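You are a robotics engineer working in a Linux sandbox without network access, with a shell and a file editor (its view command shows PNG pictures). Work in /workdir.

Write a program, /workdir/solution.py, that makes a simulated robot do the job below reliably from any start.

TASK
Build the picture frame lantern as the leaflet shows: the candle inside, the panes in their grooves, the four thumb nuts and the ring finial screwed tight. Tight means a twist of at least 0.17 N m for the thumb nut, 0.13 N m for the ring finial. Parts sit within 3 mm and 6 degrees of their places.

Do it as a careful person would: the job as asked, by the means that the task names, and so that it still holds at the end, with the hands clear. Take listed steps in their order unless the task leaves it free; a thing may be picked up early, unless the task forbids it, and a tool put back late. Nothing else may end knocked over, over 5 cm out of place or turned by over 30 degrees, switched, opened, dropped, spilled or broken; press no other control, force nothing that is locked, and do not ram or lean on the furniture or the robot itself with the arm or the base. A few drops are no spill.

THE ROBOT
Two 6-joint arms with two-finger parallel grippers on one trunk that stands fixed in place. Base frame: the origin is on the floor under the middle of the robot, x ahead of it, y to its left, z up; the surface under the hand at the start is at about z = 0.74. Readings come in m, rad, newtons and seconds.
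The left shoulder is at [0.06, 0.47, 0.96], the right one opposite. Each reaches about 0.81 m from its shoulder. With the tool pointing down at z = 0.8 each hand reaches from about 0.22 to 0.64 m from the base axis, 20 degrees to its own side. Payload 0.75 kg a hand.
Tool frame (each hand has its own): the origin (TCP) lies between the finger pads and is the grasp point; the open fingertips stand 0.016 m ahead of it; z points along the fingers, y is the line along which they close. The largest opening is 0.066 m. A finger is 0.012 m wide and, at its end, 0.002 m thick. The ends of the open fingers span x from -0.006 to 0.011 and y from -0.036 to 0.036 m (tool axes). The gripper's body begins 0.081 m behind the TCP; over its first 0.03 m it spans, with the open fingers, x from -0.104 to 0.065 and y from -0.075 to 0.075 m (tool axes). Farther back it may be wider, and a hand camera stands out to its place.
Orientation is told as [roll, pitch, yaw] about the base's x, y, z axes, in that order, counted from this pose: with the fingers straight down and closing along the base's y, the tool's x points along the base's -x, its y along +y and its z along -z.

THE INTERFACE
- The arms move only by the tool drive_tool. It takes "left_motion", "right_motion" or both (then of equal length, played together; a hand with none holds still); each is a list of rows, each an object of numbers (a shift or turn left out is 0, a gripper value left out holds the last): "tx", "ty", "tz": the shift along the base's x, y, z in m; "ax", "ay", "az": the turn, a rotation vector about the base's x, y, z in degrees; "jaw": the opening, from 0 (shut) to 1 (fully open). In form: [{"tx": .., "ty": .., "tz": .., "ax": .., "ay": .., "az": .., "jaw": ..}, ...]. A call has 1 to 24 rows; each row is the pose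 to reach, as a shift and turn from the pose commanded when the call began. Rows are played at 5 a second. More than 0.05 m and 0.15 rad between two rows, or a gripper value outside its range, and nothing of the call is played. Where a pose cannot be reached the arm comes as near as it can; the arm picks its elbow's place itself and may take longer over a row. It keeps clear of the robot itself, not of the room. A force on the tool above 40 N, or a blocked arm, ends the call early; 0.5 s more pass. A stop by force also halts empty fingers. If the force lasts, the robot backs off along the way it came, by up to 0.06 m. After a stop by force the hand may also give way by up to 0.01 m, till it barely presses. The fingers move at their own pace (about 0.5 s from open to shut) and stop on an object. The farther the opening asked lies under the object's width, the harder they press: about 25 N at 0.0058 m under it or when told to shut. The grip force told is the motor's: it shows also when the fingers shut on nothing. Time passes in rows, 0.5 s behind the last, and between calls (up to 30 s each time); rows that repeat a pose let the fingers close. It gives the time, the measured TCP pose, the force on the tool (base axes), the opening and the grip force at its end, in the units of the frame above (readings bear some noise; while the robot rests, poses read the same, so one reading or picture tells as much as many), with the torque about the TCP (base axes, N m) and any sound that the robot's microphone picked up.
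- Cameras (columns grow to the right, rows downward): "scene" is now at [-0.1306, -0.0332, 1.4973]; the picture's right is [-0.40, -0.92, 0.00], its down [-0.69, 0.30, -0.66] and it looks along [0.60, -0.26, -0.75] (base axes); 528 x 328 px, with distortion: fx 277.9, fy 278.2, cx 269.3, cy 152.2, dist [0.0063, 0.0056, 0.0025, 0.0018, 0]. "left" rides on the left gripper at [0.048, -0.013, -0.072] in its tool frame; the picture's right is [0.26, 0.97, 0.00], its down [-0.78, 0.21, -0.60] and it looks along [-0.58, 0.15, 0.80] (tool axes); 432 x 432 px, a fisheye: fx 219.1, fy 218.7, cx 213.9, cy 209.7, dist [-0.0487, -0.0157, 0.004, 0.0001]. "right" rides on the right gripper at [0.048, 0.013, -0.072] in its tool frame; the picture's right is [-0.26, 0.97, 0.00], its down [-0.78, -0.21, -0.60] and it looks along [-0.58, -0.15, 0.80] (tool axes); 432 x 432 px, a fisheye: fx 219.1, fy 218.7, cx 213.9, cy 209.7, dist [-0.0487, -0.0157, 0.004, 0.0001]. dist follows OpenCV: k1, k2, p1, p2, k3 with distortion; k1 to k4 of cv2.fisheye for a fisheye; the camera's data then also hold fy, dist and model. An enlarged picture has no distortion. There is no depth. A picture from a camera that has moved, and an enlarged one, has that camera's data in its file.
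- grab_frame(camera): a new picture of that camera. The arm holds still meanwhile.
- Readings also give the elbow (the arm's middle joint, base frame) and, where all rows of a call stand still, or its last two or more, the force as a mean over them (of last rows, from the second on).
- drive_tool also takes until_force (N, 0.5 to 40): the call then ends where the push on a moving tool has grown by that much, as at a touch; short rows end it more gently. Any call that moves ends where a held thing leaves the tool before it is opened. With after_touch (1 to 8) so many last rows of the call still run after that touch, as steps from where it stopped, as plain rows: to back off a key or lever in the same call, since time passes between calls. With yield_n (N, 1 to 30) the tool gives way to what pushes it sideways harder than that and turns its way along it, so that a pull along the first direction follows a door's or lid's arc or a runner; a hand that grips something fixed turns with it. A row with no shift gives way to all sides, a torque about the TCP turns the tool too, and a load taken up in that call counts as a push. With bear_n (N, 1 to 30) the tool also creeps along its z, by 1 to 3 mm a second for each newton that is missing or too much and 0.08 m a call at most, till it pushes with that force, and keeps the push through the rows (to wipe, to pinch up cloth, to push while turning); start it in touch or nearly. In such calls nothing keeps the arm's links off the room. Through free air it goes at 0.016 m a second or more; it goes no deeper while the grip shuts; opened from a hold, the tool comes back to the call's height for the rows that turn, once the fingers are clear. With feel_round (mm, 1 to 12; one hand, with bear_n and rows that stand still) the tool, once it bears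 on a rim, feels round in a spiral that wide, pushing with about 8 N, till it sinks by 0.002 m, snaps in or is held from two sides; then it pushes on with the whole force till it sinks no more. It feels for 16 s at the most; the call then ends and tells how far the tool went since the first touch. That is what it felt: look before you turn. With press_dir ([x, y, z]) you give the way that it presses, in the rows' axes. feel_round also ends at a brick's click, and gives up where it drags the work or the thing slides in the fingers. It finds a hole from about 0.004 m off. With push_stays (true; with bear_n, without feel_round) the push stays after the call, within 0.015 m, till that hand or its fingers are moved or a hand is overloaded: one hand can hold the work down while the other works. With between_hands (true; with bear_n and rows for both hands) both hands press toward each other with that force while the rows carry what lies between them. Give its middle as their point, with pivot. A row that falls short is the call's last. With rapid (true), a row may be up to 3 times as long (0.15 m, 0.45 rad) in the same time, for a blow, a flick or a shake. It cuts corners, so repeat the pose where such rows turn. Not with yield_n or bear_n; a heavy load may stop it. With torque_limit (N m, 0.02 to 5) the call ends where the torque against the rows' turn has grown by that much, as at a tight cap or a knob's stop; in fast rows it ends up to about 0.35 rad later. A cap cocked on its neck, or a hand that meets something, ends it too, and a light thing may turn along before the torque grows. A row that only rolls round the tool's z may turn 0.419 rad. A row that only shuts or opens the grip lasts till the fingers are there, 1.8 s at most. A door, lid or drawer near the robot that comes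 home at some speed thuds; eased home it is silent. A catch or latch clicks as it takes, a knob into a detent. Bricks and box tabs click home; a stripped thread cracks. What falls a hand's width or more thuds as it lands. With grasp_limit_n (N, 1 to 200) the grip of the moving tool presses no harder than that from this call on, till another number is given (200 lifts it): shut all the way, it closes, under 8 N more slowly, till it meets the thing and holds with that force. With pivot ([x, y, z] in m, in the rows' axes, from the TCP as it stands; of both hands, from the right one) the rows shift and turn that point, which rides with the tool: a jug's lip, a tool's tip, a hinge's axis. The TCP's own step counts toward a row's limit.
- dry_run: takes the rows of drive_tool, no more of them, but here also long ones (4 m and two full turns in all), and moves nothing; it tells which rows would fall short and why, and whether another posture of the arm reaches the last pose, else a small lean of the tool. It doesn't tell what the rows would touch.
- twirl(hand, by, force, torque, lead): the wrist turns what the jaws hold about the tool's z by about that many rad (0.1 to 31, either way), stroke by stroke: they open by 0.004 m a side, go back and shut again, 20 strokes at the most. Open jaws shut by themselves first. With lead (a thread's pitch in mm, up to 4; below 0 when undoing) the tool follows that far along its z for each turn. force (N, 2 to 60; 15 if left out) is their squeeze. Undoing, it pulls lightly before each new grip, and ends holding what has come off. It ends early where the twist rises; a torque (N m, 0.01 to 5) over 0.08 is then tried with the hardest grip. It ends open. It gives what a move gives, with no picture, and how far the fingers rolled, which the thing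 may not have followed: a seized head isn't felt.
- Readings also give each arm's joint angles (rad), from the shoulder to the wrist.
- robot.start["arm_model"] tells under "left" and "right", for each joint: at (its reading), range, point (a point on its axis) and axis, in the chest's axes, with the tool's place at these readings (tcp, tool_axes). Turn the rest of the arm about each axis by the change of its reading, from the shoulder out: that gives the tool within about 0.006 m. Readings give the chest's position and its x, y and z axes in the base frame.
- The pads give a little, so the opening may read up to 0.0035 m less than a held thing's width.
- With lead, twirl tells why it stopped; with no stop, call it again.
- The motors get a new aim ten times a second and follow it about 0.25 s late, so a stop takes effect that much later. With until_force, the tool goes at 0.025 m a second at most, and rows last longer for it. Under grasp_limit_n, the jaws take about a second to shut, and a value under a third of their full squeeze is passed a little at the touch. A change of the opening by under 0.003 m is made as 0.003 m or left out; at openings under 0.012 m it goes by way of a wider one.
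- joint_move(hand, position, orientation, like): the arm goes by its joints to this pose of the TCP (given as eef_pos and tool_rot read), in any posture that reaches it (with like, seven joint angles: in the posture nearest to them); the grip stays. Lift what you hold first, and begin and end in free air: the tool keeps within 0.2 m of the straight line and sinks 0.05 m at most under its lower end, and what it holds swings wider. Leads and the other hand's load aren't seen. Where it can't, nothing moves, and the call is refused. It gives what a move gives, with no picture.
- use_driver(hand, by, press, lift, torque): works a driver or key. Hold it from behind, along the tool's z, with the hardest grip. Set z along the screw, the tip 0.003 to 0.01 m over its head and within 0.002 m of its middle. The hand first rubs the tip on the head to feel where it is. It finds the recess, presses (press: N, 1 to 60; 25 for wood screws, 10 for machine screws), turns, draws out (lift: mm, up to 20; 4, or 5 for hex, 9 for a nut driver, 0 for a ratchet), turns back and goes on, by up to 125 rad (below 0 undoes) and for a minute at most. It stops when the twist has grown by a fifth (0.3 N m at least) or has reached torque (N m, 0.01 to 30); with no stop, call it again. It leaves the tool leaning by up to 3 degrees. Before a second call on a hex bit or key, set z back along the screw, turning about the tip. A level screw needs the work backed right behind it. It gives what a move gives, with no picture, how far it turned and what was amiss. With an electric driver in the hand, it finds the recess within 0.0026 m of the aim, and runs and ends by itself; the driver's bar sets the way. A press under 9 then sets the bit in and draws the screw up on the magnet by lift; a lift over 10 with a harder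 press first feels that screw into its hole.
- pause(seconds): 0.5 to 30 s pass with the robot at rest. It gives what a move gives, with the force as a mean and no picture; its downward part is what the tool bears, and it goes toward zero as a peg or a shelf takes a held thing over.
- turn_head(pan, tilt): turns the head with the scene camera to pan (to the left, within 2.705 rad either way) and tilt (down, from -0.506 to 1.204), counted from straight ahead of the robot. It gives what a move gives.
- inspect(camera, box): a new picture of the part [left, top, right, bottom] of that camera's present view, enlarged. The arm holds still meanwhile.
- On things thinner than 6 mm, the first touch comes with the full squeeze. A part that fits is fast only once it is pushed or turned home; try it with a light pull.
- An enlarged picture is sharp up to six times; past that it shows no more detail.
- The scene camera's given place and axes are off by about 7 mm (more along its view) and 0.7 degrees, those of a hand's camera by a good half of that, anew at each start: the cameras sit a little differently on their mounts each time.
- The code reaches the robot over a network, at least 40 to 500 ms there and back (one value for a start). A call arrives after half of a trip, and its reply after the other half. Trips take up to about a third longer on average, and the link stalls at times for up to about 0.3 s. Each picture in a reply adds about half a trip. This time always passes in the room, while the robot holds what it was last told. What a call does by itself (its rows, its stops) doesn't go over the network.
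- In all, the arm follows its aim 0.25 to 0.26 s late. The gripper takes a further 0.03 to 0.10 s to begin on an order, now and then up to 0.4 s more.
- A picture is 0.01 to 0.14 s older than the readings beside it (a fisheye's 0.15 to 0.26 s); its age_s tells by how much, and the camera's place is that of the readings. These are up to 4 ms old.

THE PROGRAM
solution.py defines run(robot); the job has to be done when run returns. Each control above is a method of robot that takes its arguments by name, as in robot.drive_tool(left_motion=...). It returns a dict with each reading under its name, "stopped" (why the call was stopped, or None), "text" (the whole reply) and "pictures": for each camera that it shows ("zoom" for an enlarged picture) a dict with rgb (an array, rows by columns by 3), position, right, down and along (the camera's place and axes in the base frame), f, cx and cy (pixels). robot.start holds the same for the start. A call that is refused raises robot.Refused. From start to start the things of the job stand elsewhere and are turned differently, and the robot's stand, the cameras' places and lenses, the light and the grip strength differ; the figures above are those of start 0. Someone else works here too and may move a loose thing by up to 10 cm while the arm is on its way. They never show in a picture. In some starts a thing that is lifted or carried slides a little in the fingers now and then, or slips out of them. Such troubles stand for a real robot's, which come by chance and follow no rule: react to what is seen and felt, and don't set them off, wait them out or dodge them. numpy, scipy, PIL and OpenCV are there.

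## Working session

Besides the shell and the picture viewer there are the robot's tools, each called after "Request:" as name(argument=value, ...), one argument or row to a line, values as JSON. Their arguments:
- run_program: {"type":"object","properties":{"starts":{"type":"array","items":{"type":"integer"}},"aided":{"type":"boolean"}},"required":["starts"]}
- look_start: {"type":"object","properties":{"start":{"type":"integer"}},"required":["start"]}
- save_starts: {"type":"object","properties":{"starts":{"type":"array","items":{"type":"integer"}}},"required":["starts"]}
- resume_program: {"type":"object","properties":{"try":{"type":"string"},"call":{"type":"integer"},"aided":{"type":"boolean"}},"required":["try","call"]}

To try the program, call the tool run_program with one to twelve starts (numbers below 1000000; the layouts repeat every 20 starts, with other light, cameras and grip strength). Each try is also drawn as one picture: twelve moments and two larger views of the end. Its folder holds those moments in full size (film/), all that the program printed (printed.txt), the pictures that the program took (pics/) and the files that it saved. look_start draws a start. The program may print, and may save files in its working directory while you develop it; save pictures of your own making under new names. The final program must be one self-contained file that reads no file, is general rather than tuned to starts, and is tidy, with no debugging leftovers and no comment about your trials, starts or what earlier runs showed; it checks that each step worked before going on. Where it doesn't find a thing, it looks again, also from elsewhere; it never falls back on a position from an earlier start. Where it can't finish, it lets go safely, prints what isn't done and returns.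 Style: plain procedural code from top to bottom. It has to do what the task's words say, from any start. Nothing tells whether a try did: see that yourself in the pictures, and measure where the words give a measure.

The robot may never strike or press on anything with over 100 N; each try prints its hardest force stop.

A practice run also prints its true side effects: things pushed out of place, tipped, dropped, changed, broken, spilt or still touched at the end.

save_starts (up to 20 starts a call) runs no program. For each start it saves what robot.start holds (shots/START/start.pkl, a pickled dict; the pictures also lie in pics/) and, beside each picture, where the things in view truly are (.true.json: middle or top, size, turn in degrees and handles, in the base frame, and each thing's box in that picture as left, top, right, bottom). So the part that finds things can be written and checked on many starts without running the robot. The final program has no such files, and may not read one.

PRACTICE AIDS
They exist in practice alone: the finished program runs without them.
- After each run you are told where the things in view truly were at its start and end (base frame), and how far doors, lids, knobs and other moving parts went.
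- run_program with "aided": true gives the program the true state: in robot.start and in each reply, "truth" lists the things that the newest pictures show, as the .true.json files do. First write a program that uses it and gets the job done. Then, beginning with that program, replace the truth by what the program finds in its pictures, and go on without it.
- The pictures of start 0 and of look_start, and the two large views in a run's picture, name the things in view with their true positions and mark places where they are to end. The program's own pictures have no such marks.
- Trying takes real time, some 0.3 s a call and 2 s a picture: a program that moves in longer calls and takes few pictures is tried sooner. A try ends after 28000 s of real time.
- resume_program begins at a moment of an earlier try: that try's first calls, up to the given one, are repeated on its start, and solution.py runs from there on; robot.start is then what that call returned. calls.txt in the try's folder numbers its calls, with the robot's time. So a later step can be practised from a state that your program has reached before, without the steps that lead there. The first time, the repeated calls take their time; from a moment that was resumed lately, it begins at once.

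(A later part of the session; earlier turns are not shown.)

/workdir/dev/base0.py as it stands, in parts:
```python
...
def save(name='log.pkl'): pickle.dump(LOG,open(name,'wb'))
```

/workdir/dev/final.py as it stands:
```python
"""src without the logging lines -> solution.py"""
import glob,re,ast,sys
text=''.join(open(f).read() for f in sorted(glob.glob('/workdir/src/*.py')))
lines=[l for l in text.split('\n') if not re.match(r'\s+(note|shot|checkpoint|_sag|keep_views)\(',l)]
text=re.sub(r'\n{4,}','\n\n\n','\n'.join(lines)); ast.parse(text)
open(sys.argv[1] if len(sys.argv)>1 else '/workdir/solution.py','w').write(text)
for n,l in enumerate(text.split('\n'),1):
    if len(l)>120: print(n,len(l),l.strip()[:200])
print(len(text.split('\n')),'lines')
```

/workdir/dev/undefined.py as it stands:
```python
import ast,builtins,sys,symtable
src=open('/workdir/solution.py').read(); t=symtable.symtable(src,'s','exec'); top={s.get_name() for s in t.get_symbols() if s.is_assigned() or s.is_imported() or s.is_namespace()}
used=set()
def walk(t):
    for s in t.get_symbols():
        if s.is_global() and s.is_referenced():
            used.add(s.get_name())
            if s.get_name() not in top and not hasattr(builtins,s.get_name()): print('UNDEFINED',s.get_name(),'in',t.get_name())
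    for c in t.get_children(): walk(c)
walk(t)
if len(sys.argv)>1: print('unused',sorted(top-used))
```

```bash
cd /workdir; cat src/70_job.py src/10_shapes.py
```

```text
# ---------------------------------------------------------------- the lantern

def place(part_kind, x, y, z, entry, within, yaw=0, on=BASE, twist=0):
    """A part's place on the base or the roof. It starts to enter at the height entry, and has to be lined up within."""
    return SimpleNamespace(kind=part_kind, on=on, pose=shift(x * MM, y * MM, z * MM) @ spin(yaw * DEG),
                           entry=(entry - z) * MM, within=within * MM, twist=twist)


LEAFLET = [
    place(CUP, 0, 0, 12, 18, 0.5),
    place(RING, 0, 0, 18, 38, 0.9),
    place(CANDLE, 0, 0, 16, 38, 0.8),
    *[place(POST, x, y, 12, 145, 0.8) for x, y in RODS[[2, 1, 3, 0]]],
    *[place(PANE, x, y, 18, 128, 0.4, 90 if x else 0) for x, y in ((50, 0), (0, 50), (0, -50), (-50, 0))],
    place(CROWN, 0, 0, 128, 145, 0.6),
    *[place(NUT, x, y, 136, 145, 0.5, twist=0.17) for x, y in RODS[[2, 1, 3, 0]]],
    place(ROOF, 0, 0, 129, 136, 0.5),
    place(HOOD, 0, 0, 49, 70, 0.7, on=ROOF),
    place(FINIAL, 0, 0, 61, 70, 0.5, on=ROOF, twist=0.13),
]


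def the(part_kind):
    return next(part for part in S.parts if part.kind is part_kind)


def built():
    return [part for part in S.parts if part.built]


def carry_along(parts, pose):
    """Notes that the first of the parts is at pose, and the others have gone with it."""
    change = pose @ inverse(parts[0].pose)
    for part in parts:
        part.pose = change @ part.pose


def measure_seat(arm, support):
    """Measures anew where the lantern stands, or the roof on it, or a holder."""
    moved = built() if support.kind is BASE else [support] + [part for part in built() if part.kind is HOOD]
    parts = [part for part in moved if part.kind in (support.kind, POST, CROWN)]
    views, form, before = sights(arm, parts), joined(parts), support.pose
    doubt = spread(1.5, 0.5, 0.3, 1.5) if support.kind is ROOF else spread(1.5, 0.05, 0.02, 1.5)
    fit = fit_shape(views, form, before, doubt)
    if fit.share < 0.5:
        fit = max(fit, fit_shape(views, form, before, doubt * [4, 4, 1, 1, 1, 3]), key=lambda fit: fit.share)
    note("seat", fit.shares, gap(fit.pose, before) * 1000)
    shot("seat", views, form, fit.pose)
    if fit.share < 0.35:
        raise Trouble(f"the {support.kind.name} is not where it was")
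    carry_along(moved, fit.pose)


def shortfall(arm):
    """The shift of the lantern that brings its farthest rod into easy reach."""
    wrists = apply(the(BASE).pose, np.insert(RODS * MM, 2, 0.375, 1)) - apply(stand(arm), arm.pivots[1])
    wrist = wrists[norm(wrists).argmax()]
    return -unit(wrist * [1, 1, 0]) * max(norm(wrist[:2]) - np.sqrt(0.581 ** 2 - wrist[2] ** 2), 0)


def rod_hold(goal):
    """The arm and the grip on a leading rod's top with which the lantern can be drawn to goal."""
    base, ways = the(BASE), []
    for arm, at, yaw, lean in product(S.arms, RODS * MM, np.arange(0, 360, 45) * DEG, np.array([0, 20, 35]) * DEG):
        grip = shift(*at, 143 * MM) @ spin(yaw) @ spin(lean, Y) @ shift(z=BITE) @ FINGERS_DOWN
        leading = unit(base.pose[:3, :2] @ at) @ unit(goal[:3, 3] - base.pose[:3, 3])
        ways.append((strain(arm, np.array([base.pose, goal]) @ grip, 0.02).max() - 15 * leading, arm, grip))
    cost, arm, grip = min(ways, key=lambda way: way[0])
    if cost == np.inf:
        raise Trouble("the base is out of reach")
    return arm, grip


def draw_lantern_near():
    """Draws the lantern over the mat, if the building arm could not reach all its nuts."""
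    base, needed = the(BASE), shortfall(S.builder)
    if norm(needed) < 8 * MM or the(CROWN).built:
        return
    chart(known(*built()))
    angles = np.array([0, 25, -25, 45, -45]) * DEG
    goals = np.array([moved(base.pose, turn(angle * Z) @ needed / np.cos(angle)) for angle in angles])
    goals = goals[~collides([(BASE.form, moved(goals, 6 * MM * Z), 5 * MM)])]
    if not len(goals):
        return
    goal = goals[0]
    arm, grip = rod_hold(goal)
    travel(arm, shift(z=0.02) @ base.pose @ grip, 0.03)
    look(arm)
    measure_seat(arm, base)
    settle(arm, base.pose @ grip, BITE * Z, 1.2 * MM, 1.2 * MM, 0.02)
    set_jaw(arm, 0, grasp_limit_n=HARDEST_GRIP)
    grip = inverse(base.pose) @ tool_pose(arm)
    note("slide", arm.name, needed * 1000, grip[:3, 3] * 1000, arm.opening * 1000)
    follow(arm, straight(arm, shift(z=7 * MM) @ base.pose @ grip), pace=0.3)
    follow(arm, straight(arm, shift(z=7 * MM) @ goal @ grip), pace=0.25)
    note("slid", gap(tool_pose(arm), goal @ grip) * 1000, arm.force, arm.opening * 1000)
    follow(arm, straight(arm, shift(z=(goal @ grip)[2, 3] - tool_pose(arm)[2, 3]) @ tool_pose(arm)), pace=0.3)
    unload(arm)
    arrived = upright(tool_pose(arm) @ inverse(grip))
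    carry_along(built(), shift(z=base.pose[2, 3] - arrived[2, 3]) @ arrived)
    set_jaw(arm, 0.03)
    rise(arm)
    measure_seat(arm, base)
    if arm is not S.builder:
        park(arm)


# ---------------------------------------------------------------- putting a part in

def enter(arm, step, target, rehearse):
    """Lines the held part up and dips it into the mouth of its place; tells whether it went in."""
    if rehearse:
        form = arm.held.kind.form
        foot = apply(inverse(target @ arm.grip), [*apply(target, form.middle)[:2], lowest(form, target)])
        settle(arm, shift(z=step.entry + HOVER) @ target @ arm.grip, foot, 2 * step.within, 2 * MM)
    goal = step.entry - 4.5 * MM if step.twist else step.entry - 6 * MM if step.entry > 0.01 else -2 * MM
    swoop(arm, shift(z=goal) @ target @ arm.grip, step.entry + HOVER + DROP - goal)
    note("dip", gap(tool_pose(arm) @ inverse(arm.grip), shift(z=step.entry) @ target) * 1000, arm.force)
    return height_over(arm, target) < step.entry - (1.5 * MM if step.twist else 3 * MM)


def insert(arm, step, target):
    """Brings the held part into its place, or onto the start of its thread; gives that place as last measured."""
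    part, chance, offset = arm.held, np.random.default_rng(0), inverse(step.support.pose) @ target
    carry(arm, column(arm, target @ arm.grip, step.entry + 0.025)[-1])
    for attempt in range(6):
        measure_grip(arm)
        measure_seat(arm, step.support)
        target = step.support.pose @ offset
        aside = shift(*chance.normal(size=2) * min(attempt, 2) * 0.35 * MM)
        if enter(arm, step, aside @ target, True) or enter(arm, step, inverse(aside) @ target, False):
            if step.twist:
                return target
            if lower(arm, target):
                measure_grip(arm)
                note("PLACED", part.kind.name, gap(part.pose, target) * 1000)
                if height_over(arm, target) < 3 * MM:
                    return target
        clear = column(arm, tool_pose(arm), step.entry + 8 * MM - height_over(arm, target))
        move(arm, joint_path(arm, clear[1:], arm.joints), pace=0.6)
    raise Trouble(f"the {part.kind.name} does not go in")


# ---------------------------------------------------------------- screwing

ROLL = np.eye(6)[5]
WOUND, UNWOUND = 2.9, -2.6  # how far the wrist is rolled either way
SNUG = 0.11  # a twist above this shows that a screwed part has come down on its seat


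def roll(arm, angle, rate=0.4, **options):
    """Rolls the wrist by angle, at rate a row; tells whether it got all the way."""
    count = int(np.ceil(abs(angle) / rate))
    done = drive(arm, [arm.aim + ROLL * angle * (number + 1) / count for number in range(count)], **options)
    note("roll", round(angle, 2), done, arm.joints[5], arm.torque, arm.force, arm.opening * 1000, arm.squeeze, apply(tool_pose(arm), BITE * Z) * 1000)
    return done


def loosen_hand(arm, target):
    """Opens the hand round the screwed part, rolls the wrist back and measures the part; gives its height."""
    part, period, arm.held = arm.held, arm.held.kind.period, None
    drive(arm, [np.r_[arm.anchor[:5], arm.joints[5]]] * 3, 2 * part.kind.form.half[0] + 0.014)
    back = (arm.joints[5] - UNWOUND) // period * period if period else arm.joints[5] - UNWOUND
    if back > 0.1:
        roll(arm, -back)
        arm.drags.append(-arm.torque[2])
    part.pose = upright(part.pose)
    views = sights(arm, [part], False)
    fit = refit(part, views, spread(1.5, 1.5, 0.3, 12))
    fit = fit if fit.share > 0.45 else refit(part, views, spread(4, 2, 0.3, 25))
    if fit.share < 0.3:
        raise Trouble(f"the {part.kind.name} is off its thread")
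    part.pose = upright(fit.pose)
    note("HEIGHT", gap(part.pose, target) * 1000)
    return part.pose[2, 3] - target[2, 3]


def take_anew(arm, part, target, squeeze, press=0.0):
    """Grips the screwed part again. The hand leans toward its place, so that the lantern does not wander."""
    yaw = heading(tool_pose(arm) @ FINGERS_DOWN)
    yaw += wrap(heading(part.pose) - yaw, part.kind.period) if part.kind.period else 0
    goal = shift(*apply(part.pose, part.kind.holds[0].pose[:3, 3])) @ spin(yaw) @ shift(z=BITE + MM) @ FINGERS_DOWN
    miss = gap(goal, tool_pose(arm))
    if norm(miss[:2]) > 1.2 * MM or abs(miss[2]) > 2 * MM or norm(miss[3:5]) > 0.05:
        settle(arm, goal, BITE * Z, 1.0 * MM, 2 * MM)
    homeward = np.clip(gap(target, part.pose)[:2] / 2, -MM, MM)
    arm.anchor = aim_for(arm, joint_path(arm, [shift(*homeward, -MM - press) @ goal], arm.joints)[0])
    drive(arm, [arm.anchor] * 3, 0, grasp_limit_n=squeeze)
    arm.held, arm.grip, arm.width = part, inverse(part.pose) @ tool_pose(arm), part.kind.holds[0].width
    arm.release = arm.width + SPARE
    note("anew", homeward * 1000, gap(tool_pose(arm), goal)[:3] * 1000, inverse(arm.grip)[:3, 3] * 1000, arm.opening * 1000, apply(tool_pose(arm), BITE * Z) * 1000)


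def twist_reached(step):
    """The twist that was surely reached: a single reading has to be a good deal higher than two."""
    second, first = sorted(step.twists)[-2:]
    return max(second, 0.77 * first)


def tighten(arm, step):
    """Turns on, noting each twist. Once the part is snug it turns only a little, as slipping fingers lose it."""
    drag, narrowest, nudges = np.median(arm.drags), arm.opening - 0.6 * MM, 0
    stride = 0.22 if step.kind is FINIAL else 0.5
    while (arm.joints[5] < WOUND - 0.2 and twist_reached(step) < 1.35 * step.twist
           and nudges < 4 and arm.opening > narrowest):
        snug = twist_reached(step) > SNUG
        nudges += snug
        roll(arm, 0.08 if snug or step.twists[-1] > 0.09 else min(stride, WOUND - arm.joints[5]), stride / 4)
        step.twists.append(arm.torque[2] - drag)
    note("TWIST", drag, np.sort(step.twists)[-5:], nudges, np.array(step.twists[-5:]))
    if nudges == 4 and max(step.twists[-4:]) < 0.08:
        step.twists = [0, 0]


def screw(arm, step, target):
    """Runs the held part down its thread with a moderate grip, then tightens it as far as the hardest grip can."""
    part, heights, pulls = arm.held, [step.entry] * 3, 0
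    arm.anchor = aim_for(arm, joint_path(arm, [shift(z=-3 * MM) @ tool_pose(arm)], arm.joints)[0])
    drive(arm, [arm.anchor] * 3, 0, grasp_limit_n=FIRM_GRIP)
    if leaning(tool_pose(arm)) < 3 * DEG and height_over(arm, target) > 3 * MM:
        roll(arm, WOUND - arm.joints[5], torque_limit=0.2)
    for _ in range(30):
        heights.append(loosen_hand(arm, target))
        if heights[-1] > 2 * MM:
            step.twists = [0, 0]
        if twist_reached(step) > step.twist * (1.15 if pulls < 2 else 1) or pulls == 5:
            return
        stalled = heights[-1] > heights[-3] - 0.3 * MM
        if heights[-1] > 2.5 * MM and heights[-1] > heights[-4] - 0.4 * MM:
            raise Trouble(f"the {part.kind.name} does not run down its thread")
        snug = twist_reached(step) > SNUG
        if snug or min(heights[-2:]) < 1.5 * MM or stalled and heights[-1] < 2.5 * MM:
            take_anew(arm, part, part.pose if snug else target, HARDEST_GRIP)
            tighten(arm, step)
            pulls = pulls + snug if twist_reached(step) > SNUG else 0
        else:
            take_anew(arm, part, target, FIRM_GRIP, 2 * MM * stalled)
            roll(arm, WOUND - arm.joints[5], torque_limit=0.2)
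    raise Trouble(f"the {part.kind.name} does not get tight")

# ---------------------------------------------------------------- shapes
# A shape is a list of edge samples and of convex solids. A sample is a row of point, tangent and
# radius: with a radius it stands for the outline of a round body about that tangent.

def stroke(a, b, radius=0.0, spacing=3.0):
    a, b = np.array(a, float), np.array(b, float)
    count = int(np.clip(norm(b - a) / spacing, 1, 14))
    along = (np.arange(count)[:, None] + 0.5) / count
    rows = np.c_[a + (b - a) * along, np.tile(unit(b - a), (count, 1)), np.full(count, radius)]
    return [rows, rows * [1, 1, 1, 1, 1, 1, -1]] if radius else [rows]


def outline(corners):
    return [rows for a, b in zip(corners, np.roll(corners, -1, 0)) for rows in stroke(a, b)]


def oblong(width, depth, z, at=(0, 0)):
    signs = [(-1, -1), (1, -1), (1, 1), (-1, 1)]
    return np.array([[at[0] + sx * width / 2, at[1] + sy * depth / 2, z] for sx, sy in signs])


def circle(diameter, z, at=(0, 0)):
    angle = np.linspace(0, 2 * np.pi, int(np.clip(diameter * 1.6, 12, 48)), endpoint=False)
    cos, sin, zero = np.cos(angle), np.sin(angle), 0 * angle
    return [np.c_[at[0] + diameter / 2 * cos, at[1] + diameter / 2 * sin, zero + z, -sin, cos, zero, zero]]


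def block(low, high):
    """Edges and solid between two outlines."""
    sides = [rows for a, b in zip(low, high) for rows in stroke(a, b)]
    return outline(low) + outline(high) + sides + [ConvexHull(np.r_[low, high])]


def barrel(diameter, low, high, at=(0, 0)):
    rims = circle(diameter, low, at) + circle(diameter, high, at)
    return stroke((*at, low), (*at, high), diameter / 2, 2.0) + [ConvexHull(np.concatenate(rims)[:, :3])]


def drum(diameter, low, high, at=(0, 0)):
    return barrel(diameter, low, high, at) + circle(diameter, low, at) + circle(diameter, high, at)


def slab(width, depth, low, high, at=(0, 0)):
    return [ConvexHull(np.r_[oblong(width, depth, low, at), oblong(width, depth, high, at)])]


def ball(centre, radius, tangents):
    rows = [[*centre, *tangent, side * radius] for tangent in tangents for side in (1, -1)]
    return [np.array(rows), ConvexHull(centre + radius * unit(np.r_[np.eye(3), -np.eye(3), CUBE]))]


def shape(pieces):
    edges = np.concatenate([piece for piece in pieces if isinstance(piece, np.ndarray)] + [np.zeros((0, 7))])
    hulls = [piece for piece in pieces if isinstance(piece, ConvexHull)]
    corners = np.concatenate([hull.points for hull in hulls]) * MM
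    inner = [(hull.points[::len(hull.points) // 7 | 1] + hull.points.mean(0)) / 2 * MM for hull in hulls]
    low, high = corners.min(0), corners.max(0)
    return SimpleNamespace(
        edges=edges * [MM, MM, MM, 1, 1, 1, MM], corners=corners, inner=np.concatenate(inner), skin=None,
        hulls=[hull.points * MM for hull in hulls],
        solids=[np.unique(hull.equations.round(6), axis=0) * [1, 1, 1, MM] for hull in hulls],
        middle=(low + high) / 2, half=(high - low) / 2, radius=norm(corners - (low + high) / 2).max())


def skin(form):
    """Points all over a shape's solids, in no order. Corners and edges are sure to be among them."""
    if form.skin is None:
        weights = np.array([(a, b, 30 - a - b) for a in range(31) for b in range(31 - a)]) / 30
        weights = weights[np.argsort((weights > 0).sum(1))]
        points = np.concatenate([weights @ hull[ConvexHull(hull).simplices] for hull in form.hulls])
        points = points.transpose(1, 0, 2).reshape(-1, 3)
        spacing = np.clip(form.radius / 12, 3 * MM, 12 * MM)
        points = points[np.unique((points / spacing).round() @ [1, 1e3, 1e6], return_index=True)[1]]
        form.skin = np.random.default_rng(0).permutation(np.r_[form.corners, points])
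    return form.skin


def joined(parts):
    """One shape of several parts, in the frame of the first."""
    pieces = []
    for part in parts:
        pose, form = inverse(parts[0].pose) @ part.pose, part.kind.form
        edges = form.edges
        pieces += [np.c_[apply(pose, edges[:, :3]) / MM, edges[:, 3:6] @ pose[:3, :3].T, edges[:, 6:] / MM]]
        pieces += [ConvexHull(apply(pose, hull) / MM) for hull in form.hulls]
    return shape(pieces)


# ---------------------------------------------------------------- the kit

CUBE = np.r_[oblong(2, 2, -1), oblong(2, 2, 1)]
RODS = oblong(100, 100, 0)[:, :2]


def base_shape():
    pieces = block(oblong(136, 136, 0), oblong(136, 136, 18)) + circle(37.5, 18)
    for at in RODS:
        pieces += outline(oblong(21.2, 21.2, 18, at)) + barrel(5.8, 19, 131, at) + barrel(6, 134, 144, at)
    return shape(pieces)


def ring_shape():
    tangents = unit(np.array([X, Y, Z, X + Y, X - Y]))
    return shape([piece for angle in np.arange(0.5, 16) * np.pi / 8
                  for piece in ball(apply(spin(angle), [24.4, 0, 4.85]), 4.85, tangents)])


def post_shape():
    quarter = np.array([[2.2, -9.85, 0], [9.85, -9.85, 0], [9.85, -2.2, 0], [6, -2.2, 0], [6, 2.2, 0]])
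    foot = np.concatenate([apply(spin(k * np.pi / 2), quarter) for k in range(4)])
    pieces = outline(foot + 116 * Z) + circle(7, 116) + slab(19.7, 19.7, 0, 116)
    for k, corner in enumerate(foot):
        pieces += stroke(corner, corner + 116 * Z) if k % 5 < 3 else []
        pieces += stroke(corner, foot[k + 1]) if k % 5 < 2 else []
    return shape(pieces)


def pane_shape(whole=True):
    """The frame and its wires; if not whole, without what a holder hides."""
    pieces = slab(86.6, 2.8, 99.6, 108) + slab(86.6, 2.8, 0, 8.4) * whole
    for side in (1, -1):
        pieces += slab(8.4, 2.8, 0, 108, (39.1 * side, 0))
        wire = stroke((-33 * side, 0, 11), (33 * side, 0, 97), 0.9, 12)
        pieces += wire if whole else outline(oblong(8.4, 2.8, 0, (39.1 * side, 0)))
        for x, low, high in ((43.3, 0, 108), (34.9, 8.4 if whole else 22, 99.6)):
            rim = np.insert([[-x, low], [-x, high], [x, high], [x, low]], 1, 1.4 * side, 1)
            pieces += outline(rim) if whole else [rows for a, b in zip(rim, rim[1:]) for rows in stroke(a, b)]
    return shape(pieces)


def crown_shape():
    pieces = [piece for width in (128, 68) for z in (0, 8) for piece in outline(oblong(width, width, z))]
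    for side in (49, -49):
        pieces += slab(30, 128, 0, 8, (side, 0)) + slab(128, 30, 0, 8, (0, side))
    return shape(pieces + [piece for at in RODS for piece in circle(7.4, 8, at)])


def roof_shape():
    levels = [oblong(80, 80, 7), oblong(80, 80, 11), oblong(28, 28, 35), oblong(28, 28, 49)]
    pieces = [piece for low, high in zip(levels, levels[1:]) for piece in block(low, high)]
    return shape(pieces + barrel(6, 50, 69) + slab(66, 66, 0, 7))


def hood_shape():
    cone = np.concatenate(circle(46, 8) + circle(9.4, 12))[:, :3]
    return shape(drum(46, 0, 8) + circle(9.4, 12) + circle(7, 0) + [ConvexHull(cone)])


def finial_shape():
    pieces = barrel(18, 0, 12) + circle(18, 0.7) + circle(18, 12)
    for angle in np.arange(24) * np.pi / 12:
        pieces += ball(29.2 * Z + apply(spin(angle, Y), 14.4 * X), 2.4, [apply(spin(angle, Y), Z)])
    return shape(pieces)


def bars_shape(*bars):
    return shape([piece for width, depth, height, at in bars
                  for piece in block(oblong(width, depth, 0, at), oblong(width, depth, height, at))])


def hold(x, y, z, width, yaw=0, lean=0, scope=180, cost=0):
    """A place to hold a part, across the y of its pose. The hand may lean by scope from lean, about that y."""
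    return SimpleNamespace(pose=shift(x * MM, y * MM, z * MM) @ spin(yaw * DEG) @ spin(lean * DEG, Y),
                           width=width * MM, scope=scope * DEG, cost=cost)


def kind(name, form, period, colour="pale", count=1, holds=(), rack=None, raised=0, reversible=False, rights=0,
         lies=()):
    """period: the turn after which it looks the same, 0 if it is round. It comes on a rack, raised by so much.

    reversible: it is the same upside down. rights: the tilt from which it safely rights itself on the mat.
    lies: the turns, as rotation vectors, in which it can be left other than upright.
    """
    return SimpleNamespace(
        name=name, form=form, bulk=form, racked=form, period=period * DEG, colour=colour, count=count, holds=holds,
        ways={}, rack=rack, raised=raised * MM, reversible=reversible, rights=rights * DEG,
        lies=[frame(turn(vector * DEG)) for vector in lies])


HOLDER = kind("pane holder", bars_shape((68, 7, 20, (0, 5.4)), (68, 7, 20, (0, -5.4))), 180)
CROSS = kind("cross", bars_shape((70, 10, 10, (0, 0)), (10, 70, 10, (0, 0))), 90)
BARS = kind("pair of bars", bars_shape((10, 139, 12, (20, 0)), (10, 139, 12, (-20, 0))), 180)
PEG = kind("peg", shape(drum(5, 0, 17)), 0)

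PANE_HOLDS = [*[hold(x, 0, 100, 3, scope=50, cost=abs(x) / 10) for x in (0, -18, 18, -35, 35)],
              *[hold(35.3, 0, z, 3, lean=90, scope=70, cost=4) for z in (98, 76, 54, 32, 10)]]
POST_HOLDS = [hold(0, 0, z, 20, cost=cost) for z, cost in ((62, 0), (80, 2), (95, 3), (108, 5))]
CROWN_HOLDS = [hold(x, 49, 6.5, 30, yaw, cost=abs(x) / 6) for x in (0, -22, 22) for yaw in (0, 180)]
CANDLE_HOLDS = [hold(0, 0, z, 28, cost=cost) for z, cost in ((40, 0), (51, 3), (25, 3), (10, 4))]
FINIAL_HOLDS = [hold(0, 0, 7.5, 18), hold(0, 0, 6, 18, 90, cost=2), hold(0, 0, 29.2, 33, 90, cost=3),
                hold(0, 0, 41, 4.8, scope=90, cost=5)]

BASE = kind("base", base_shape(), 90)
CROWN = kind("crown plate", crown_shape(), 90, holds=CROWN_HOLDS, rack=BARS, raised=12, reversible=True, rights=10)
ROOF = kind("roof", roof_shape(), 90, "dark", holds=[hold(0, 0, 42, 28)], rights=42, lies=[123 * Y])
POST = kind("post", post_shape(), 90, "dark", 4, POST_HOLDS, PEG, reversible=True, lies=[90 * Y])
PANE = kind("pane", pane_shape(), 180, "brass", 4, PANE_HOLDS, HOLDER, reversible=True, lies=[90 * Y])
RING = kind("beaded ring", ring_shape(), 22.5, holds=[hold(0, 0, 6.5, 57), hold(0, 24.2, 6, 9.7, cost=4)],
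            rack=CROSS, raised=10, reversible=True, rights=20)
CANDLE = kind("candle", shape(drum(28, 0, 59) + stroke(59.5 * Z, 65 * Z, 0.5, 0.7)), 0, holds=CANDLE_HOLDS,
              rights=10, lies=[90 * Y])
HOOD = kind("hood", hood_shape(), 0, holds=[hold(0, 0, 6.5, 46), hold(0, 0, 3, 46, cost=2)],
            rights=40, lies=[90 * Y, 180 * Y])
CUP = kind("candle cup", shape(drum(36, 0, 26) + circle(31.5, 26)), 0, "brass",
           holds=[hold(0, 0, 14, 36), hold(0, 0, 20, 36, cost=3)], rights=25, lies=[90 * Y, 180 * Y])
FINIAL = kind("ring finial", finial_shape(), 180, "brass", holds=FINIAL_HOLDS, rights=20, lies=[101 * X])
NUT = kind("thumb nut", shape(barrel(22, 0, 13) + circle(22, 0.7) + circle(22, 13) + circle(6.5, 0)), 0, "brass", 4,
           [hold(0, 0, 7.5, 22)], rights=25, lies=[90 * Y, 180 * Y])
KINDS = [BASE, CROWN, ROOF, POST, PANE, RING, CANDLE, HOOD, CUP, FINIAL, NUT]
PANE.racked, PANE.bulk = pane_shape(False), bars_shape((86.6, 2.8, 108, (0, 0)))

FINGER = shape([ConvexHull(np.r_[oblong(9, 2, 16, (0, 1)), oblong(16, 24, -55, (0, 12)), oblong(62, 18, -55, (0, 15))])]
               + slab(44, 20, -81, -55, (0, 16)))
PALM = shape(slab(54, 150, -115, -81) + slab(40, 60, -110, -66, (46, 0)) + slab(169, 64, -150, -85, (-19.5, 0))
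             + slab(80, 80, -260, -115))
```

```bash
cd /workdir; cp -r src src_0010; python3 dev/final.py; python3 dev/undefined.py u; wc solution.py; cat dev/lib.py; cat dev/lg.sh; cat dev/inject.py dev/d2.py
```

```text
2372 lines
unused ['run']
  2371  15100 115526 solution.py
import sys,glob,json,pickle,time,re
from PIL import Image
import os
for f in sorted(glob.glob('/workdir/src/*.py')):
    exec(compile(open(f).read(),f,'exec'))
from plot import panel,sheet
np.set_printoptions(precision=2,suppress=True,linewidth=170)
S.grid=shift(0.003,-0.007,0.746); S.misprint=np.zeros((2,200))
def load(path):
    c=json.load(open(path+'.json')); c={k:(np.array(v) if isinstance(v,list) else v) for k,v in c.items()}
    c['rgb']=np.array(Image.open(path+'.png').convert('RGB')); return make_view(c)
def overlay(view,items,scale=2,crop=None):
    im=cv2.resize(np.asarray(view.rgb).clip(0,255).astype(np.uint8),None,fx=scale,fy=scale,interpolation=cv2.INTER_CUBIC); allp=[]
    for it in items:
        form,pose,others=it[:3]; col=it[3] if len(it)>3 else (255,0,0)
        _,p,a=visible_edges(view,form,pose,others)
        if not len(p): continue
        uv=(project(view,p)+0.5)*scale-0.5; allp.append(uv)
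        for u in uv: cv2.circle(im,(int(u[0]*16),int(u[1]*16)),14,col,-1,cv2.LINE_AA,4)
    if crop and allp:
        a=np.concatenate(allp); c=(a.min(0)+a.max(0))/2; r=(a.max(0)-a.min(0)).max()/2+15
        M=np.array([[crop/2/r,0,crop/2-c[0]*crop/2/r],[0,crop/2/r,crop/2-c[1]*crop/2/r]])
        im=cv2.warpAffine(np.asarray(view.rgb).clip(0,255).astype(np.uint8),M@np.array([[scale,0,(scale-1)/2],[0,scale,(scale-1)/2],[0,0,1]]),(crop,crop),flags=cv2.INTER_CUBIC)
        for it,uv in zip([i for i in items],allp):
            for u in uv@M[:,:2].T+M[:,2]: cv2.circle(im,(int(u[0]*16),int(u[1]*16)),14,it[3] if len(it)>3 else (255,0,0),-1,cv2.LINE_AA,4)
    return im

def note(*a): print(*[round(float(x), 2) if isinstance(x, (float, np.floating)) else x for x in a])
def replies(run):
    f=open(f'/workdir/runs/{run}/replies.pkl','rb'); out=[]
    while True:
        try: out.append(pickle.load(f))
        except EOFError: return out
def picture(r):
    p=dict(list(r[2]['pictures'].values())[0]); p['rgb']=cv2.imdecode(p['rgb'],1); return p
class _U(pickle.Unpickler):
    def persistent_load(self, n): return [k for k in KINDS+[HOLDER,CROSS,BARS,PEG] if k.name == n][0]
def restore(path):
    d, n = _U(open(path, 'rb')).load(); vars(S).update(d); return n

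def shot(*a,**k): pass
def _sag(*a): pass
def checkpoint(*a): pass
def resume(run,n,path=None):
    """state before call n+1 of a run (made by rp.py), with the following replies fed to command()"""
    run=os.path.basename(glob.glob('/workdir/runs/'+run+'*')[0])
    path=path or (glob.glob(f'/workdir/runs/{run}/cp_{n:04d}_*')+glob.glob(f'/tmp/cp/{run}/cp_{n:04d}_*'))[0]
    restore(path)
    for st,p in zip(LEAFLET,S._steps): st.part=p
    it=iter(replies(run)[n:])
    class R:
        def __getattr__(s,call):
            def f(**k):
                r=next(it); assert r[0]==call,(r[0],call); d=dict(r[2]); d['pictures']={c:{**p,'rgb':cv2.imdecode(p['rgb'],1)} for c,p in d['pictures'].items()}; return d
            return f
    S.robot=R()
def keep_views(*a): pass
S.hunts=0
S.balance={k:np.ones(3,np.float32) for k in ("scene","left","right")}
#!/bin/bash
# short view of a run's log
grep -v "\] look\|\] inch\|\] cal\|\] cell\|\] found" /workdir/runs/$1*/log.txt | sed 's/  */ /g' | cut -c1-${2:-150}

_play = play; DROP_AT = [None]
def play(arm, aims, jaw, **options):
    """development only: opens the hand at some share of a carry into the lantern"""
    import inspect as _i
    names = [f.function for f in _i.stack(0)]
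    if arm.held is not None and DROP_AT[0] is not None and 'carry' in names and 'leave' not in names:
        k, DROP_AT[0], start, rows = int(DROP_AT[0] * (len(aims) - 2)), None, forward(arm, arm.aim)[0], []
        for n, aim in enumerate((list(aims) + [aims[-1]] * 3)[:min(k + 3, 24)]):
            step = gap(forward(arm, aim)[0], start)
            rows.append(dict(zip(("tx", "ty", "tz", "ax", "ay", "az"), map(float, np.r_[step[:3], step[3:] / DEG]))))
            if n >= min(k, 21): rows[-1]['jaw'] = float(min((arm.width + 0.02) / OPEN, 1))
        command('drive_tool', **{arm.name + '_motion': rows}); arm.aim = arm.joints.copy()
        note('DROPPED', arm.held.kind.name, arm.held.pose[:3, 3] * 1000)
        lose_hold(arm)
    return _play(arm, aims, jaw, **options)
def ticket(name):
    os.makedirs('/tmp/tickets/' + name, exist_ok=True)
    for n in range(999):
        try: os.mkdir(f'/tmp/tickets/{name}/{n}'); return n
        except FileExistsError: pass
def trial(robot, steps, drops, rng, attempts=4):
    for n in steps:
        step = LEAFLET[n]; DROP_AT[0] = rng.uniform(0.1, 0.9) if n in drops else None; t = time.time()
        for attempt in range(attempts):
            try:
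                if attempt: recover(step)
                install(step); note('DONE', n, step.kind.name, attempt, round(time.time() - t)); print(n, step.kind.name, 'done', attempt)
                break
            except (Trouble, robot.Refused) as trouble:
                note('TROUBLE', trouble); checkpoint('trouble')
                if 'cannot be reached' in str(trouble) and attempt > 1: attempt = 99; print(n, step.kind.name, 'unreachable'); break
        else:
            print(n, step.kind.name, 'FAILED'); attempt = 99
        if attempt == 99:
            try:
                for arm in S.arms: free_hand(arm, step)
            except Trouble as e: note('TROUBLE', e); return
            if step.part is not None: S.parts[[p is step.part for p in S.parts].index(True)].kind = SimpleNamespace(**vars(step.kind))
        checkpoint(f'step{n + 1}')
exec(open('/workdir/dev/inject.py').read())
def _keep(*a): pass
def run(robot):
    n = ticket('d2'); set_up(robot)
    trial(robot, range(19), {0, 1, 11, 12, 14, 16, 17, 18} if n % 2 == 0 else {1, 4, 6, 7, 9, 11, 15, 16, 17, 18}, np.random.default_rng(100 + n))
```

```bash
cd /workdir; ls runs/051_start90 | head -50; grep -n "TROUBLE\|INJECT\|HUNT\|CONFIRM\|PLAN\|RELAY" runs/051_start90/log.txt | cut -c1-230 | head -80
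```

```text
calls.txt
cp_0116_fetched.pkl
cp_0117_trouble.pkl
cp_0145_hunt.pkl
cp_0172_fetched.pkl
cp_0190_step1.pkl
cp_0202_fetched.pkl
cp_0203_trouble.pkl
cp_0231_hunt.pkl
cp_0255_fetched.pkl
cp_0273_step2.pkl
cp_0313_fetched.pkl
cp_0330_step3.pkl
cp_0339_fetched.pkl
cp_0362_step4.pkl
cp_0372_fetched.pkl
cp_0373_trouble.pkl
cp_0400_hunt.pkl
cp_0432_trouble.pkl
cp_0460_hunt.pkl
cp_0491_trouble.pkl
cp_0518_hunt.pkl
cp_0549_trouble.pkl
cp_0558_step5.pkl
cp_0566_fetched.pkl
cp_0588_step6.pkl
cp_0597_fetched.pkl
cp_0598_trouble.pkl
cp_0625_hunt.pkl
cp_0677_fetched.pkl
cp_0699_step7.pkl
cp_0708_fetched.pkl
cp_0709_trouble.pkl
cp_0735_hunt.pkl
cp_0762_fetched.pkl
cp_0762_trouble.pkl
cp_0776_trouble.pkl
cp_0790_trouble.pkl
film
film.png
hunt_0145.pkl
hunt_0231.pkl
hunt_0400.pkl
hunt_0460.pkl
hunt_0518.pkl
hunt_0625.pkl
hunt_0735.pkl
log.txt
pics
printed.txt
70:[86 200s] RELAY candle cup left 0.04  [ 0.  0. 14.] [ 0.28 -0.03  0.75] yaw 0.08 0.87 lean 0.26 0.0 tilt 0.26 0.0 open 52.0
82:[106 245s] PLAN candle cup right 0.01  [ 0.  0. 14.] [ 0.45 -0.14  0.77] yaw 0.77 0.52 lean 0.0 0.01 tilt 0.0 0.01 open 52.0
93:[117 265s] TROUBLE the candle cup is not in the hand
123:[145 312s] HUNT candle cup [327.09 -59.22 784.79] 0.69 0.68 0.81 [281.12 -32.67 754.65] [-0.    0.01  1.  ]
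128:[160 347s] CONFIRM candle cup [(np.float64(230.3239251460778), np.float64(0.999989913226055)), (np.float64(111.48343839161026), np.float64(-0.9999820320415832))] [0.47 0.76 0.68 0.87 0.51] [281.48 -32.2   13.04] [0. 0. 1.]
129:[160 347s] PLAN candle cup right 0.09  [ 0.  0. 14.] [ 0.45 -0.14  0.77] yaw -16.89 0.55 lean 0.0 0.0 tilt 0.0 0.0 open 52.0
153:[190 395s] PLAN beaded ring right 1.07  [0.  0.  6.5] [ 0.45 -0.14  0.77] yaw 12.25 0.51 lean 4.99 5.0 tilt 0.04 0.0 open 66.0
167:[203 418s] TROUBLE the beaded ring is not in the hand
196:[231 464s] HUNT beaded ring [428.87 -78.58 784.79] 0.47 0.76 0.58 [408.32 -23.75 760.22] [ 0.13 -0.17  0.98]
201:[246 502s] CONFIRM beaded ring [(np.float64(208.40170501858802), np.float64(0.9783487666973195)), (np.float64(208.48161519321968), np.float64(-0.9783494470947468))] [0.56 0.72 0.63 0.62 0.44] [409.31 -24.48  10.55] [ 0.13 -0.1
202:[246 502s] PLAN beaded ring right 1.83  [0.  0.  6.5] [ 0.45 -0.14  0.77] yaw 120.51 0.54 lean 7.0 5.0 tilt 11.94 0.0 open 66.0
221:[284 558s] RELAY candle left 0.04  [ 0.  0. 40.] [ 0.28 -0.02  0.75] yaw -0.03 0.87 lean 0.28 0.0 tilt 0.28 0.0 open 44.0
232:[302 600s] PLAN candle right 0.01  [ 0.  0. 40.] [ 0.45 -0.14  0.77] yaw 0.74 0.53 lean 0.0 0.0 tilt 0.0 0.0 open 44.0
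254:[330 644s] PLAN post right 2.37  [ 0.  0. 62.] [ 0.5  -0.09  0.77] yaw 0.99 0.5 lean 10.17 9.99 tilt 0.22 0.01 open 36.0
282:[362 694s] PLAN post right 0.04  [ 0.  0. 62.] [ 0.5  -0.19  0.77] yaw 0.34 0.52 lean 0.34 0.01 tilt 0.34 0.01 open 36.0
293:[373 714s] TROUBLE the post is not in the hand
319:[400 754s] HUNT post [ 448.45 -255.31  784.79] 0.63 0.9 0.78 [ 419.18 -293.57  764.8 ] [0.24 0.95 0.21]
324:[414 786s] CONFIRM post [(np.float64(203.23762595497217), np.float64(0.20731118144078253)), (np.float64(194.30370818041922), np.float64(-0.2072855137065278))] [0.57 0.51 0.66 0.71 0.59] [ 433.88 -238.58   21.88] [0.24 0.95 0.2
325:[425 790s] RELAY post right 19.21  [ 0.  0. 80.] [ 0.44 -0.26  0.76] yaw -103.64 0.87 lean 2.71 10.0 tilt 78.04 90.0 open 36.0
330:[432 811s] TROUBLE the right arm was stopped on its way
356:[460 855s] HUNT post [ 433.46 -238.8   784.79] 0.65 0.9 0.8 [ 419.47 -292.68  764.9 ] [0.25 0.95 0.21]
361:[474 886s] CONFIRM post [(np.float64(208.29454859879627), np.float64(0.20717886486926876)), (np.float64(198.46183152683074), np.float64(-0.20677828221701242))] [0.59 0.61 0.66 0.58 0.65] [ 434.11 -237.74   21.98] [0.25 0.95 0.
362:[485 890s] RELAY post right 23.95  [  0.   0. 108.] [ 0.44 -0.26  0.76] yaw 75.16 -179.13 lean 17.23 5.0 tilt 78.04 90.0 open 36.0
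366:[491 907s] TROUBLE the right arm was stopped on its way
392:[518 950s] HUNT post [ 433.91 -237.68  784.79] 0.66 0.88 0.8 [ 419.44 -292.53  764.98] [0.25 0.95 0.21]
397:[532 980s] CONFIRM post [(np.float64(201.56754080080614), np.float64(0.20647411042653477)), (np.float64(192.78263674397616), np.float64(-0.20619838151642034))] [0.58 0.59 0.65 0.58 0.65] [ 434.24 -237.68   22.  ] [0.25 0.95 0.
398:[543 984s] RELAY post right 20.99  [ 0.  0. 95.] [ 0.44 -0.26  0.76] yaw 75.59 -179.13 lean 7.58 5.0 tilt 78.08 90.0 open 36.0
402:[549 1001s] TROUBLE the right arm was stopped on its way
403:[558 1018s] PLAN post right 0.04  [ 0.  0. 62.] [ 0.4  -0.09  0.77] yaw 0.93 0.35 lean 0.3 0.0 tilt 0.3 0.0 open 36.0
429:[588 1064s] PLAN post right 0.04  [ 0.  0. 62.] [ 0.4  -0.19  0.77] yaw -0.03 0.4 lean 0.36 0.0 tilt 0.36 0.0 open 36.0
440:[598 1083s] TROUBLE the post is not in the hand
465:[625 1122s] HUNT post [ 391.28 -325.11  784.79] 0.65 0.89 0.8 [ 343.69 -329.28  764.97] [ 0.74 -0.67 -0.01]
470:[639 1152s] CONFIRM post [(np.float64(238.80434515258435), np.float64(0.0001969595402849846)), (np.float64(251.04886362077144), np.float64(0.0007216507399937461))] [0.69 0.64 0.66 0.74 0.64] [ 386.69 -368.36   10.09] [-0.74  0
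471:[650 1156s] RELAY post right 13.9  [ 0.  0. 95.] [ 0.44 -0.32  0.75] yaw 137.43 -44.13 lean 39.96 50.0 tilt 89.96 0.0 open 36.0
480:[669 1207s] PLAN post right 0.23  [ 0.  0. 62.] [ 0.4  -0.19  0.77] yaw -43.78 0.36 lean 0.0 0.0 tilt 0.0 0.0 open 36.0
506:[699 1253s] PLAN pane right 1.54  [  0.   0. 100.] [ 0.5  -0.14  0.77] yaw 0.94 90.31 lean 5.13 5.0 tilt 1.24 0.0 open 19.0
517:[709 1271s] TROUBLE the pane is not in the hand
541:[735 1315s] HUNT pane [ 498.65 -155.02  784.79] 0.75 0.8 0.92 [ 524.6  -240.49  763.32] [-0.65 -0.73  0.21]
546:[749 1346s] CONFIRM pane [(np.float64(325.0053204210656), np.float64(0.20517475930507606)), (np.float64(324.96520594900886), np.float64(-0.20517662476375734))] [0.7  0.63 0.65 0.55 0.69] [ 490.01 -279.92   19.41] [-0.65 -0.73 
547:[749 1346s] PLAN pane right 18.69 askew [ 18.   0. 100.] [ 0.5  -0.14  0.77] yaw 140.74 -89.57 lean 48.77 0.0 tilt 78.16 0.0 open 17.39
555:[762 1378s] TROUBLE a pose is out of reach
557:[776 1384s] TROUBLE a pose is out of reach
559:[790 1395s] TROUBLE a pose is out of reach
561:[804 1406s] TROUBLE a pose is out of reach
```

```bash
cd /workdir; sed -n '325,331p;362,367p;398,403p;547,566p' runs/051_start90/log.txt | sed 's/  */ /g' | cut -c1-220; sed -n '424,434p;485,492p;750,764p' runs/051_start90/calls.txt | cut -c1-200; ls runs/051_start90/pics | sed -n '1,5p'; ls runs/051_start90/pics | wc -l
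```

```text
[425 790s] RELAY post right 19.21 [ 0. 0. 80.] [ 0.44 -0.26 0.76] yaw -103.64 0.87 lean 2.71 10.0 tilt 78.04 90.0 open 36.0
[428 804s] look [-0.04 -0.83 0.66 0.03 -0.14 0.15] 1882 0.09
[430 804s] fit post [0.6 0.65] [-0.4 -0.22 -0.15 1.42 1.2 0.74]
[431 809s] settle 0 [ -3.99 0.21 -16.44 -8.82 11.4 -12.21] [ 2.84 28.4 4.61 -0.28 -27.3 10.24]
[432 811s] REPLY drive_tool ["right joints allow a turn about the tool's z of: [0.698, -5.411]", 'stops so far: 1, the hardest at 56 N', 'stopped in row 6 (right hand): the force on the tool passed its limit at 56 N (the
[432 811s] TROUBLE the right arm was stopped on its way
[451 830s] check base 0.68 [ 0.63 0.98 -0. -0.91 -0.53 -1.85]
[485 890s] RELAY post right 23.95 [ 0. 0. 108.] [ 0.44 -0.26 0.76] yaw 75.16 -179.13 lean 17.23 5.0 tilt 78.04 90.0 open 36.0
[488 903s] look [-0.2 -0.3 1.18 0.12 0.15 -0.52] 3002 0.07
[490 903s] fit post [0.64 0.68] [-0.23 0.08 0.03 -0.98 -6.29 -1.83]
[491 907s] REPLY drive_tool ["right joints allow a turn about the tool's z of: [4.014, -1.92]", 'stops so far: 2, the hardest at 56 N', 'stopped in row 10 (right hand): the force on the tool passed its limit at 45 N (the
[491 907s] TROUBLE the right arm was stopped on its way
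[509 924s] check base 0.68 [ 0.19 0.23 -0. -0.74 -0.38 0.26]
[543 984s] RELAY post right 20.99 [ 0. 0. 95.] [ 0.44 -0.26 0.76] yaw 75.59 -179.13 lean 7.58 5.0 tilt 78.08 90.0 open 36.0
[546 997s] look [-0.01 -0.71 0.98 -0.53 -0.39 -0.07] 3837 0.06
[548 997s] fit post [0.69 0.63] [-0.04 -0.02 -0.34 4.69 1.77 2.56]
[549 1001s] REPLY drive_tool ["right joints allow a turn about the tool's z of: [3.84, -2.094]", 'stops so far: 3, the hardest at 56 N', 'stopped in row 11 (right hand): the force on the tool passed its limit at 46 N (th
[549 1001s] TROUBLE the right arm was stopped on its way
[558 1018s] PLAN post right 0.04 [ 0. 0. 62.] [ 0.4 -0.09 0.77] yaw 0.93 0.35 lean 0.3 0.0 tilt 0.3 0.0 open 36.0
[749 1346s] PLAN pane right 18.69 askew [ 18. 0. 100.] [ 0.5 -0.14 0.77] yaw 140.74 -89.57 lean 48.77 0.0 tilt 78.16 0.0 open 17.39
[753 1362s] look [ 0.76 -0.24 -0.32 0.08 0.41 0.14] 2065 0.15
[755 1362s] fit pane [0.53 0.68] [ 0.02 -0.15 -0.47 3.1 5.31 -0.11]
[757 1368s] settle 0 [ 2.23 1.21 2.63 6.98 -4.53 3.67] [-0.34 -2.66 -0.79 -4.39 1.01 2.45]
[758 1370s] settle 1 [-0.7 -0.41 2.38 -0.13 -5.14 -1.45] [-0.15 -7.96 3.35 -1.15 1.89 -0.54]
[760 1375s] askew pane 2.0 25.3 [-0.4 0.1 -0.5]
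[762 1378s] closed pane 2.0 25.0
[762 1378s] carry pane [166.37 176.54 182.57 183.03 177.77 167.92 155.71 143.88 163.7 171.54 173.59]
[762 1378s] TROUBLE a pose is out of reach
[776 1384s] carry pane [144.69 157.58 161.77 159.19 154.5 148.74 142.44 133.23 115.28 95.57 78.66]
[776 1384s] TROUBLE a pose is out of reach
[790 1395s] carry pane [142.74 157.45 159.52 156.37 151.79 146.14 139.75 132.04 113.81 93.56 76.1 ]
[790 1395s] TROUBLE a pose is out of reach
[804 1406s] carry pane [136.73 153.16 157.23 154.57 150.11 144.56 138.41 132.26 112.47 91.71 73.73]
[804 1406s] TROUBLE a pose is out of reach
424 793.7 s inspect
425 794.2 s inspect
426 801.4 s drive_tool
427 804.2 s drive_tool
428 804.6 s inspect
429 805.1 s inspect
430 805.5 s inspect
431 808.8 s drive_tool
432 810.7 s drive_tool
433 811.8 s joint_move
434 812.8 s drive_tool
485 894.2 s inspect
486 901.2 s drive_tool
487 902.9 s drive_tool
488 903.2 s inspect
489 903.7 s inspect
490 904.2 s inspect
491 907.2 s drive_tool
492 908.2 s joint_move
750 1352.2 s drive_tool
751 1357.8 s drive_tool
752 1361.5 s drive_tool
753 1361.8 s inspect
754 1362.3 s inspect
755 1362.8 s inspect
756 1364.7 s drive_tool
757 1367.7 s drive_tool
758 1369.7 s drive_tool
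759 1373.0 s drive_tool
760 1374.6 s drive_tool
761 1376.4 s drive_tool
762 1377.8 s drive_tool
763 1379.0 s joint_move
764 1380.1 s drive_tool
000_left.json
000_left.png
000_right.json
000_right.png
000_scene.json
836
```

```bash
cd /workdir; ls runs/051_start90/pics | grep -E "^(42[89]|430|48[89]|490)_.*png"; cat > dev/t90.py <<'EOF'
from PIL import Image
import glob
fs=[glob.glob(f'/workdir/runs/051_start90/pics/{n}_*png')[0] for n in (429,430,489,490)]
ims=[Image.open(f).convert('RGB').resize((500,500)) for f in fs]
W=Image.new('RGB',(1000,1000))
for i,im in enumerate(ims): W.paste(im,(i%2*500,i//2*500))
W.save('/tmp/t90.png')
EOF
python3 dev/t90.py; grep -h "REPLY" runs/051_start90/log.txt | cut -c1-600
```

```text
428_zoom.png
429_zoom.png
430_zoom.png
488_zoom.png
489_zoom.png
[117 265s] REPLY drive_tool ["right joints allow a turn about the tool's z of: [1.92, -4.014]", 'stopped in row 6 (right hand): the held thing left the tool; the commanded pose is now the measured one']
[432 811s] REPLY drive_tool ["right joints allow a turn about the tool's z of: [0.698, -5.411]", 'stops so far: 1, the hardest at 56 N', 'stopped in row 6 (right hand): the force on the tool passed its limit at 56 N (the readings are from after the stop); the commanded pose is now the measured one']
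[491 907s] REPLY drive_tool ["right joints allow a turn about the tool's z of: [4.014, -1.92]", 'stops so far: 2, the hardest at 56 N', 'stopped in row 10 (right hand): the force on the tool passed its limit at 45 N (the readings are from after the stop); the commanded pose is now the measured one']
[549 1001s] REPLY drive_tool ["right joints allow a turn about the tool's z of: [3.84, -2.094]", 'stops so far: 3, the hardest at 56 N', 'stopped in row 11 (right hand): the force on the tool passed its limit at 46 N (the readings are from after the stop); the commanded pose is now the measured one']Traceback (most recent call last):
  File "/workdir/dev/t90.py", line 3, in <module>
    fs=[glob.glob(f'/workdir/runs/051_start90/pics/{n}_*png')[0] for n in (429,430,489,490)]
        ~~~~~~~~~~~~~~~~~~~~~~~~~~~~~~~~~~~~~~~~~~~~~~~~~~~~~^^^
IndexError: list index out of range
```

View /tmp/t90.png

```text
The path /tmp/t90.png does not exist. Please provide a valid path.
```

```bash
cd /workdir; ls runs/051_start90/pics | grep -E "^4[12]._.*png"; sed -i 's/(429,430,489,490)/(413,429,430,489)/' dev/t90.py; python3 dev/t90.py
```

```text
411_zoom.png
412_zoom.png
424_zoom.png
425_zoom.png
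426_zoom.png
427_zoom.png
428_zoom.png
429_zoom.pngTraceback (most recent call last):
  File "/workdir/dev/t90.py", line 3, in <module>
    fs=[glob.glob(f'/workdir/runs/051_start90/pics/{n}_*png')[0] for n in (413,429,430,489)]
        ~~~~~~~~~~~~~~~~~~~~~~~~~~~~~~~~~~~~~~~~~~~~~~~~~~~~~^^^
IndexError: list index out of range
```

View /tmp/t90.png

```text
The path /tmp/t90.png does not exist. Please provide a valid path.
```

```bash
cd /workdir; sed -i 's/(413,429,430,489)/(411,428,429,488)/' dev/t90.py; python3 dev/t90.py
```

```text
(no output)
```

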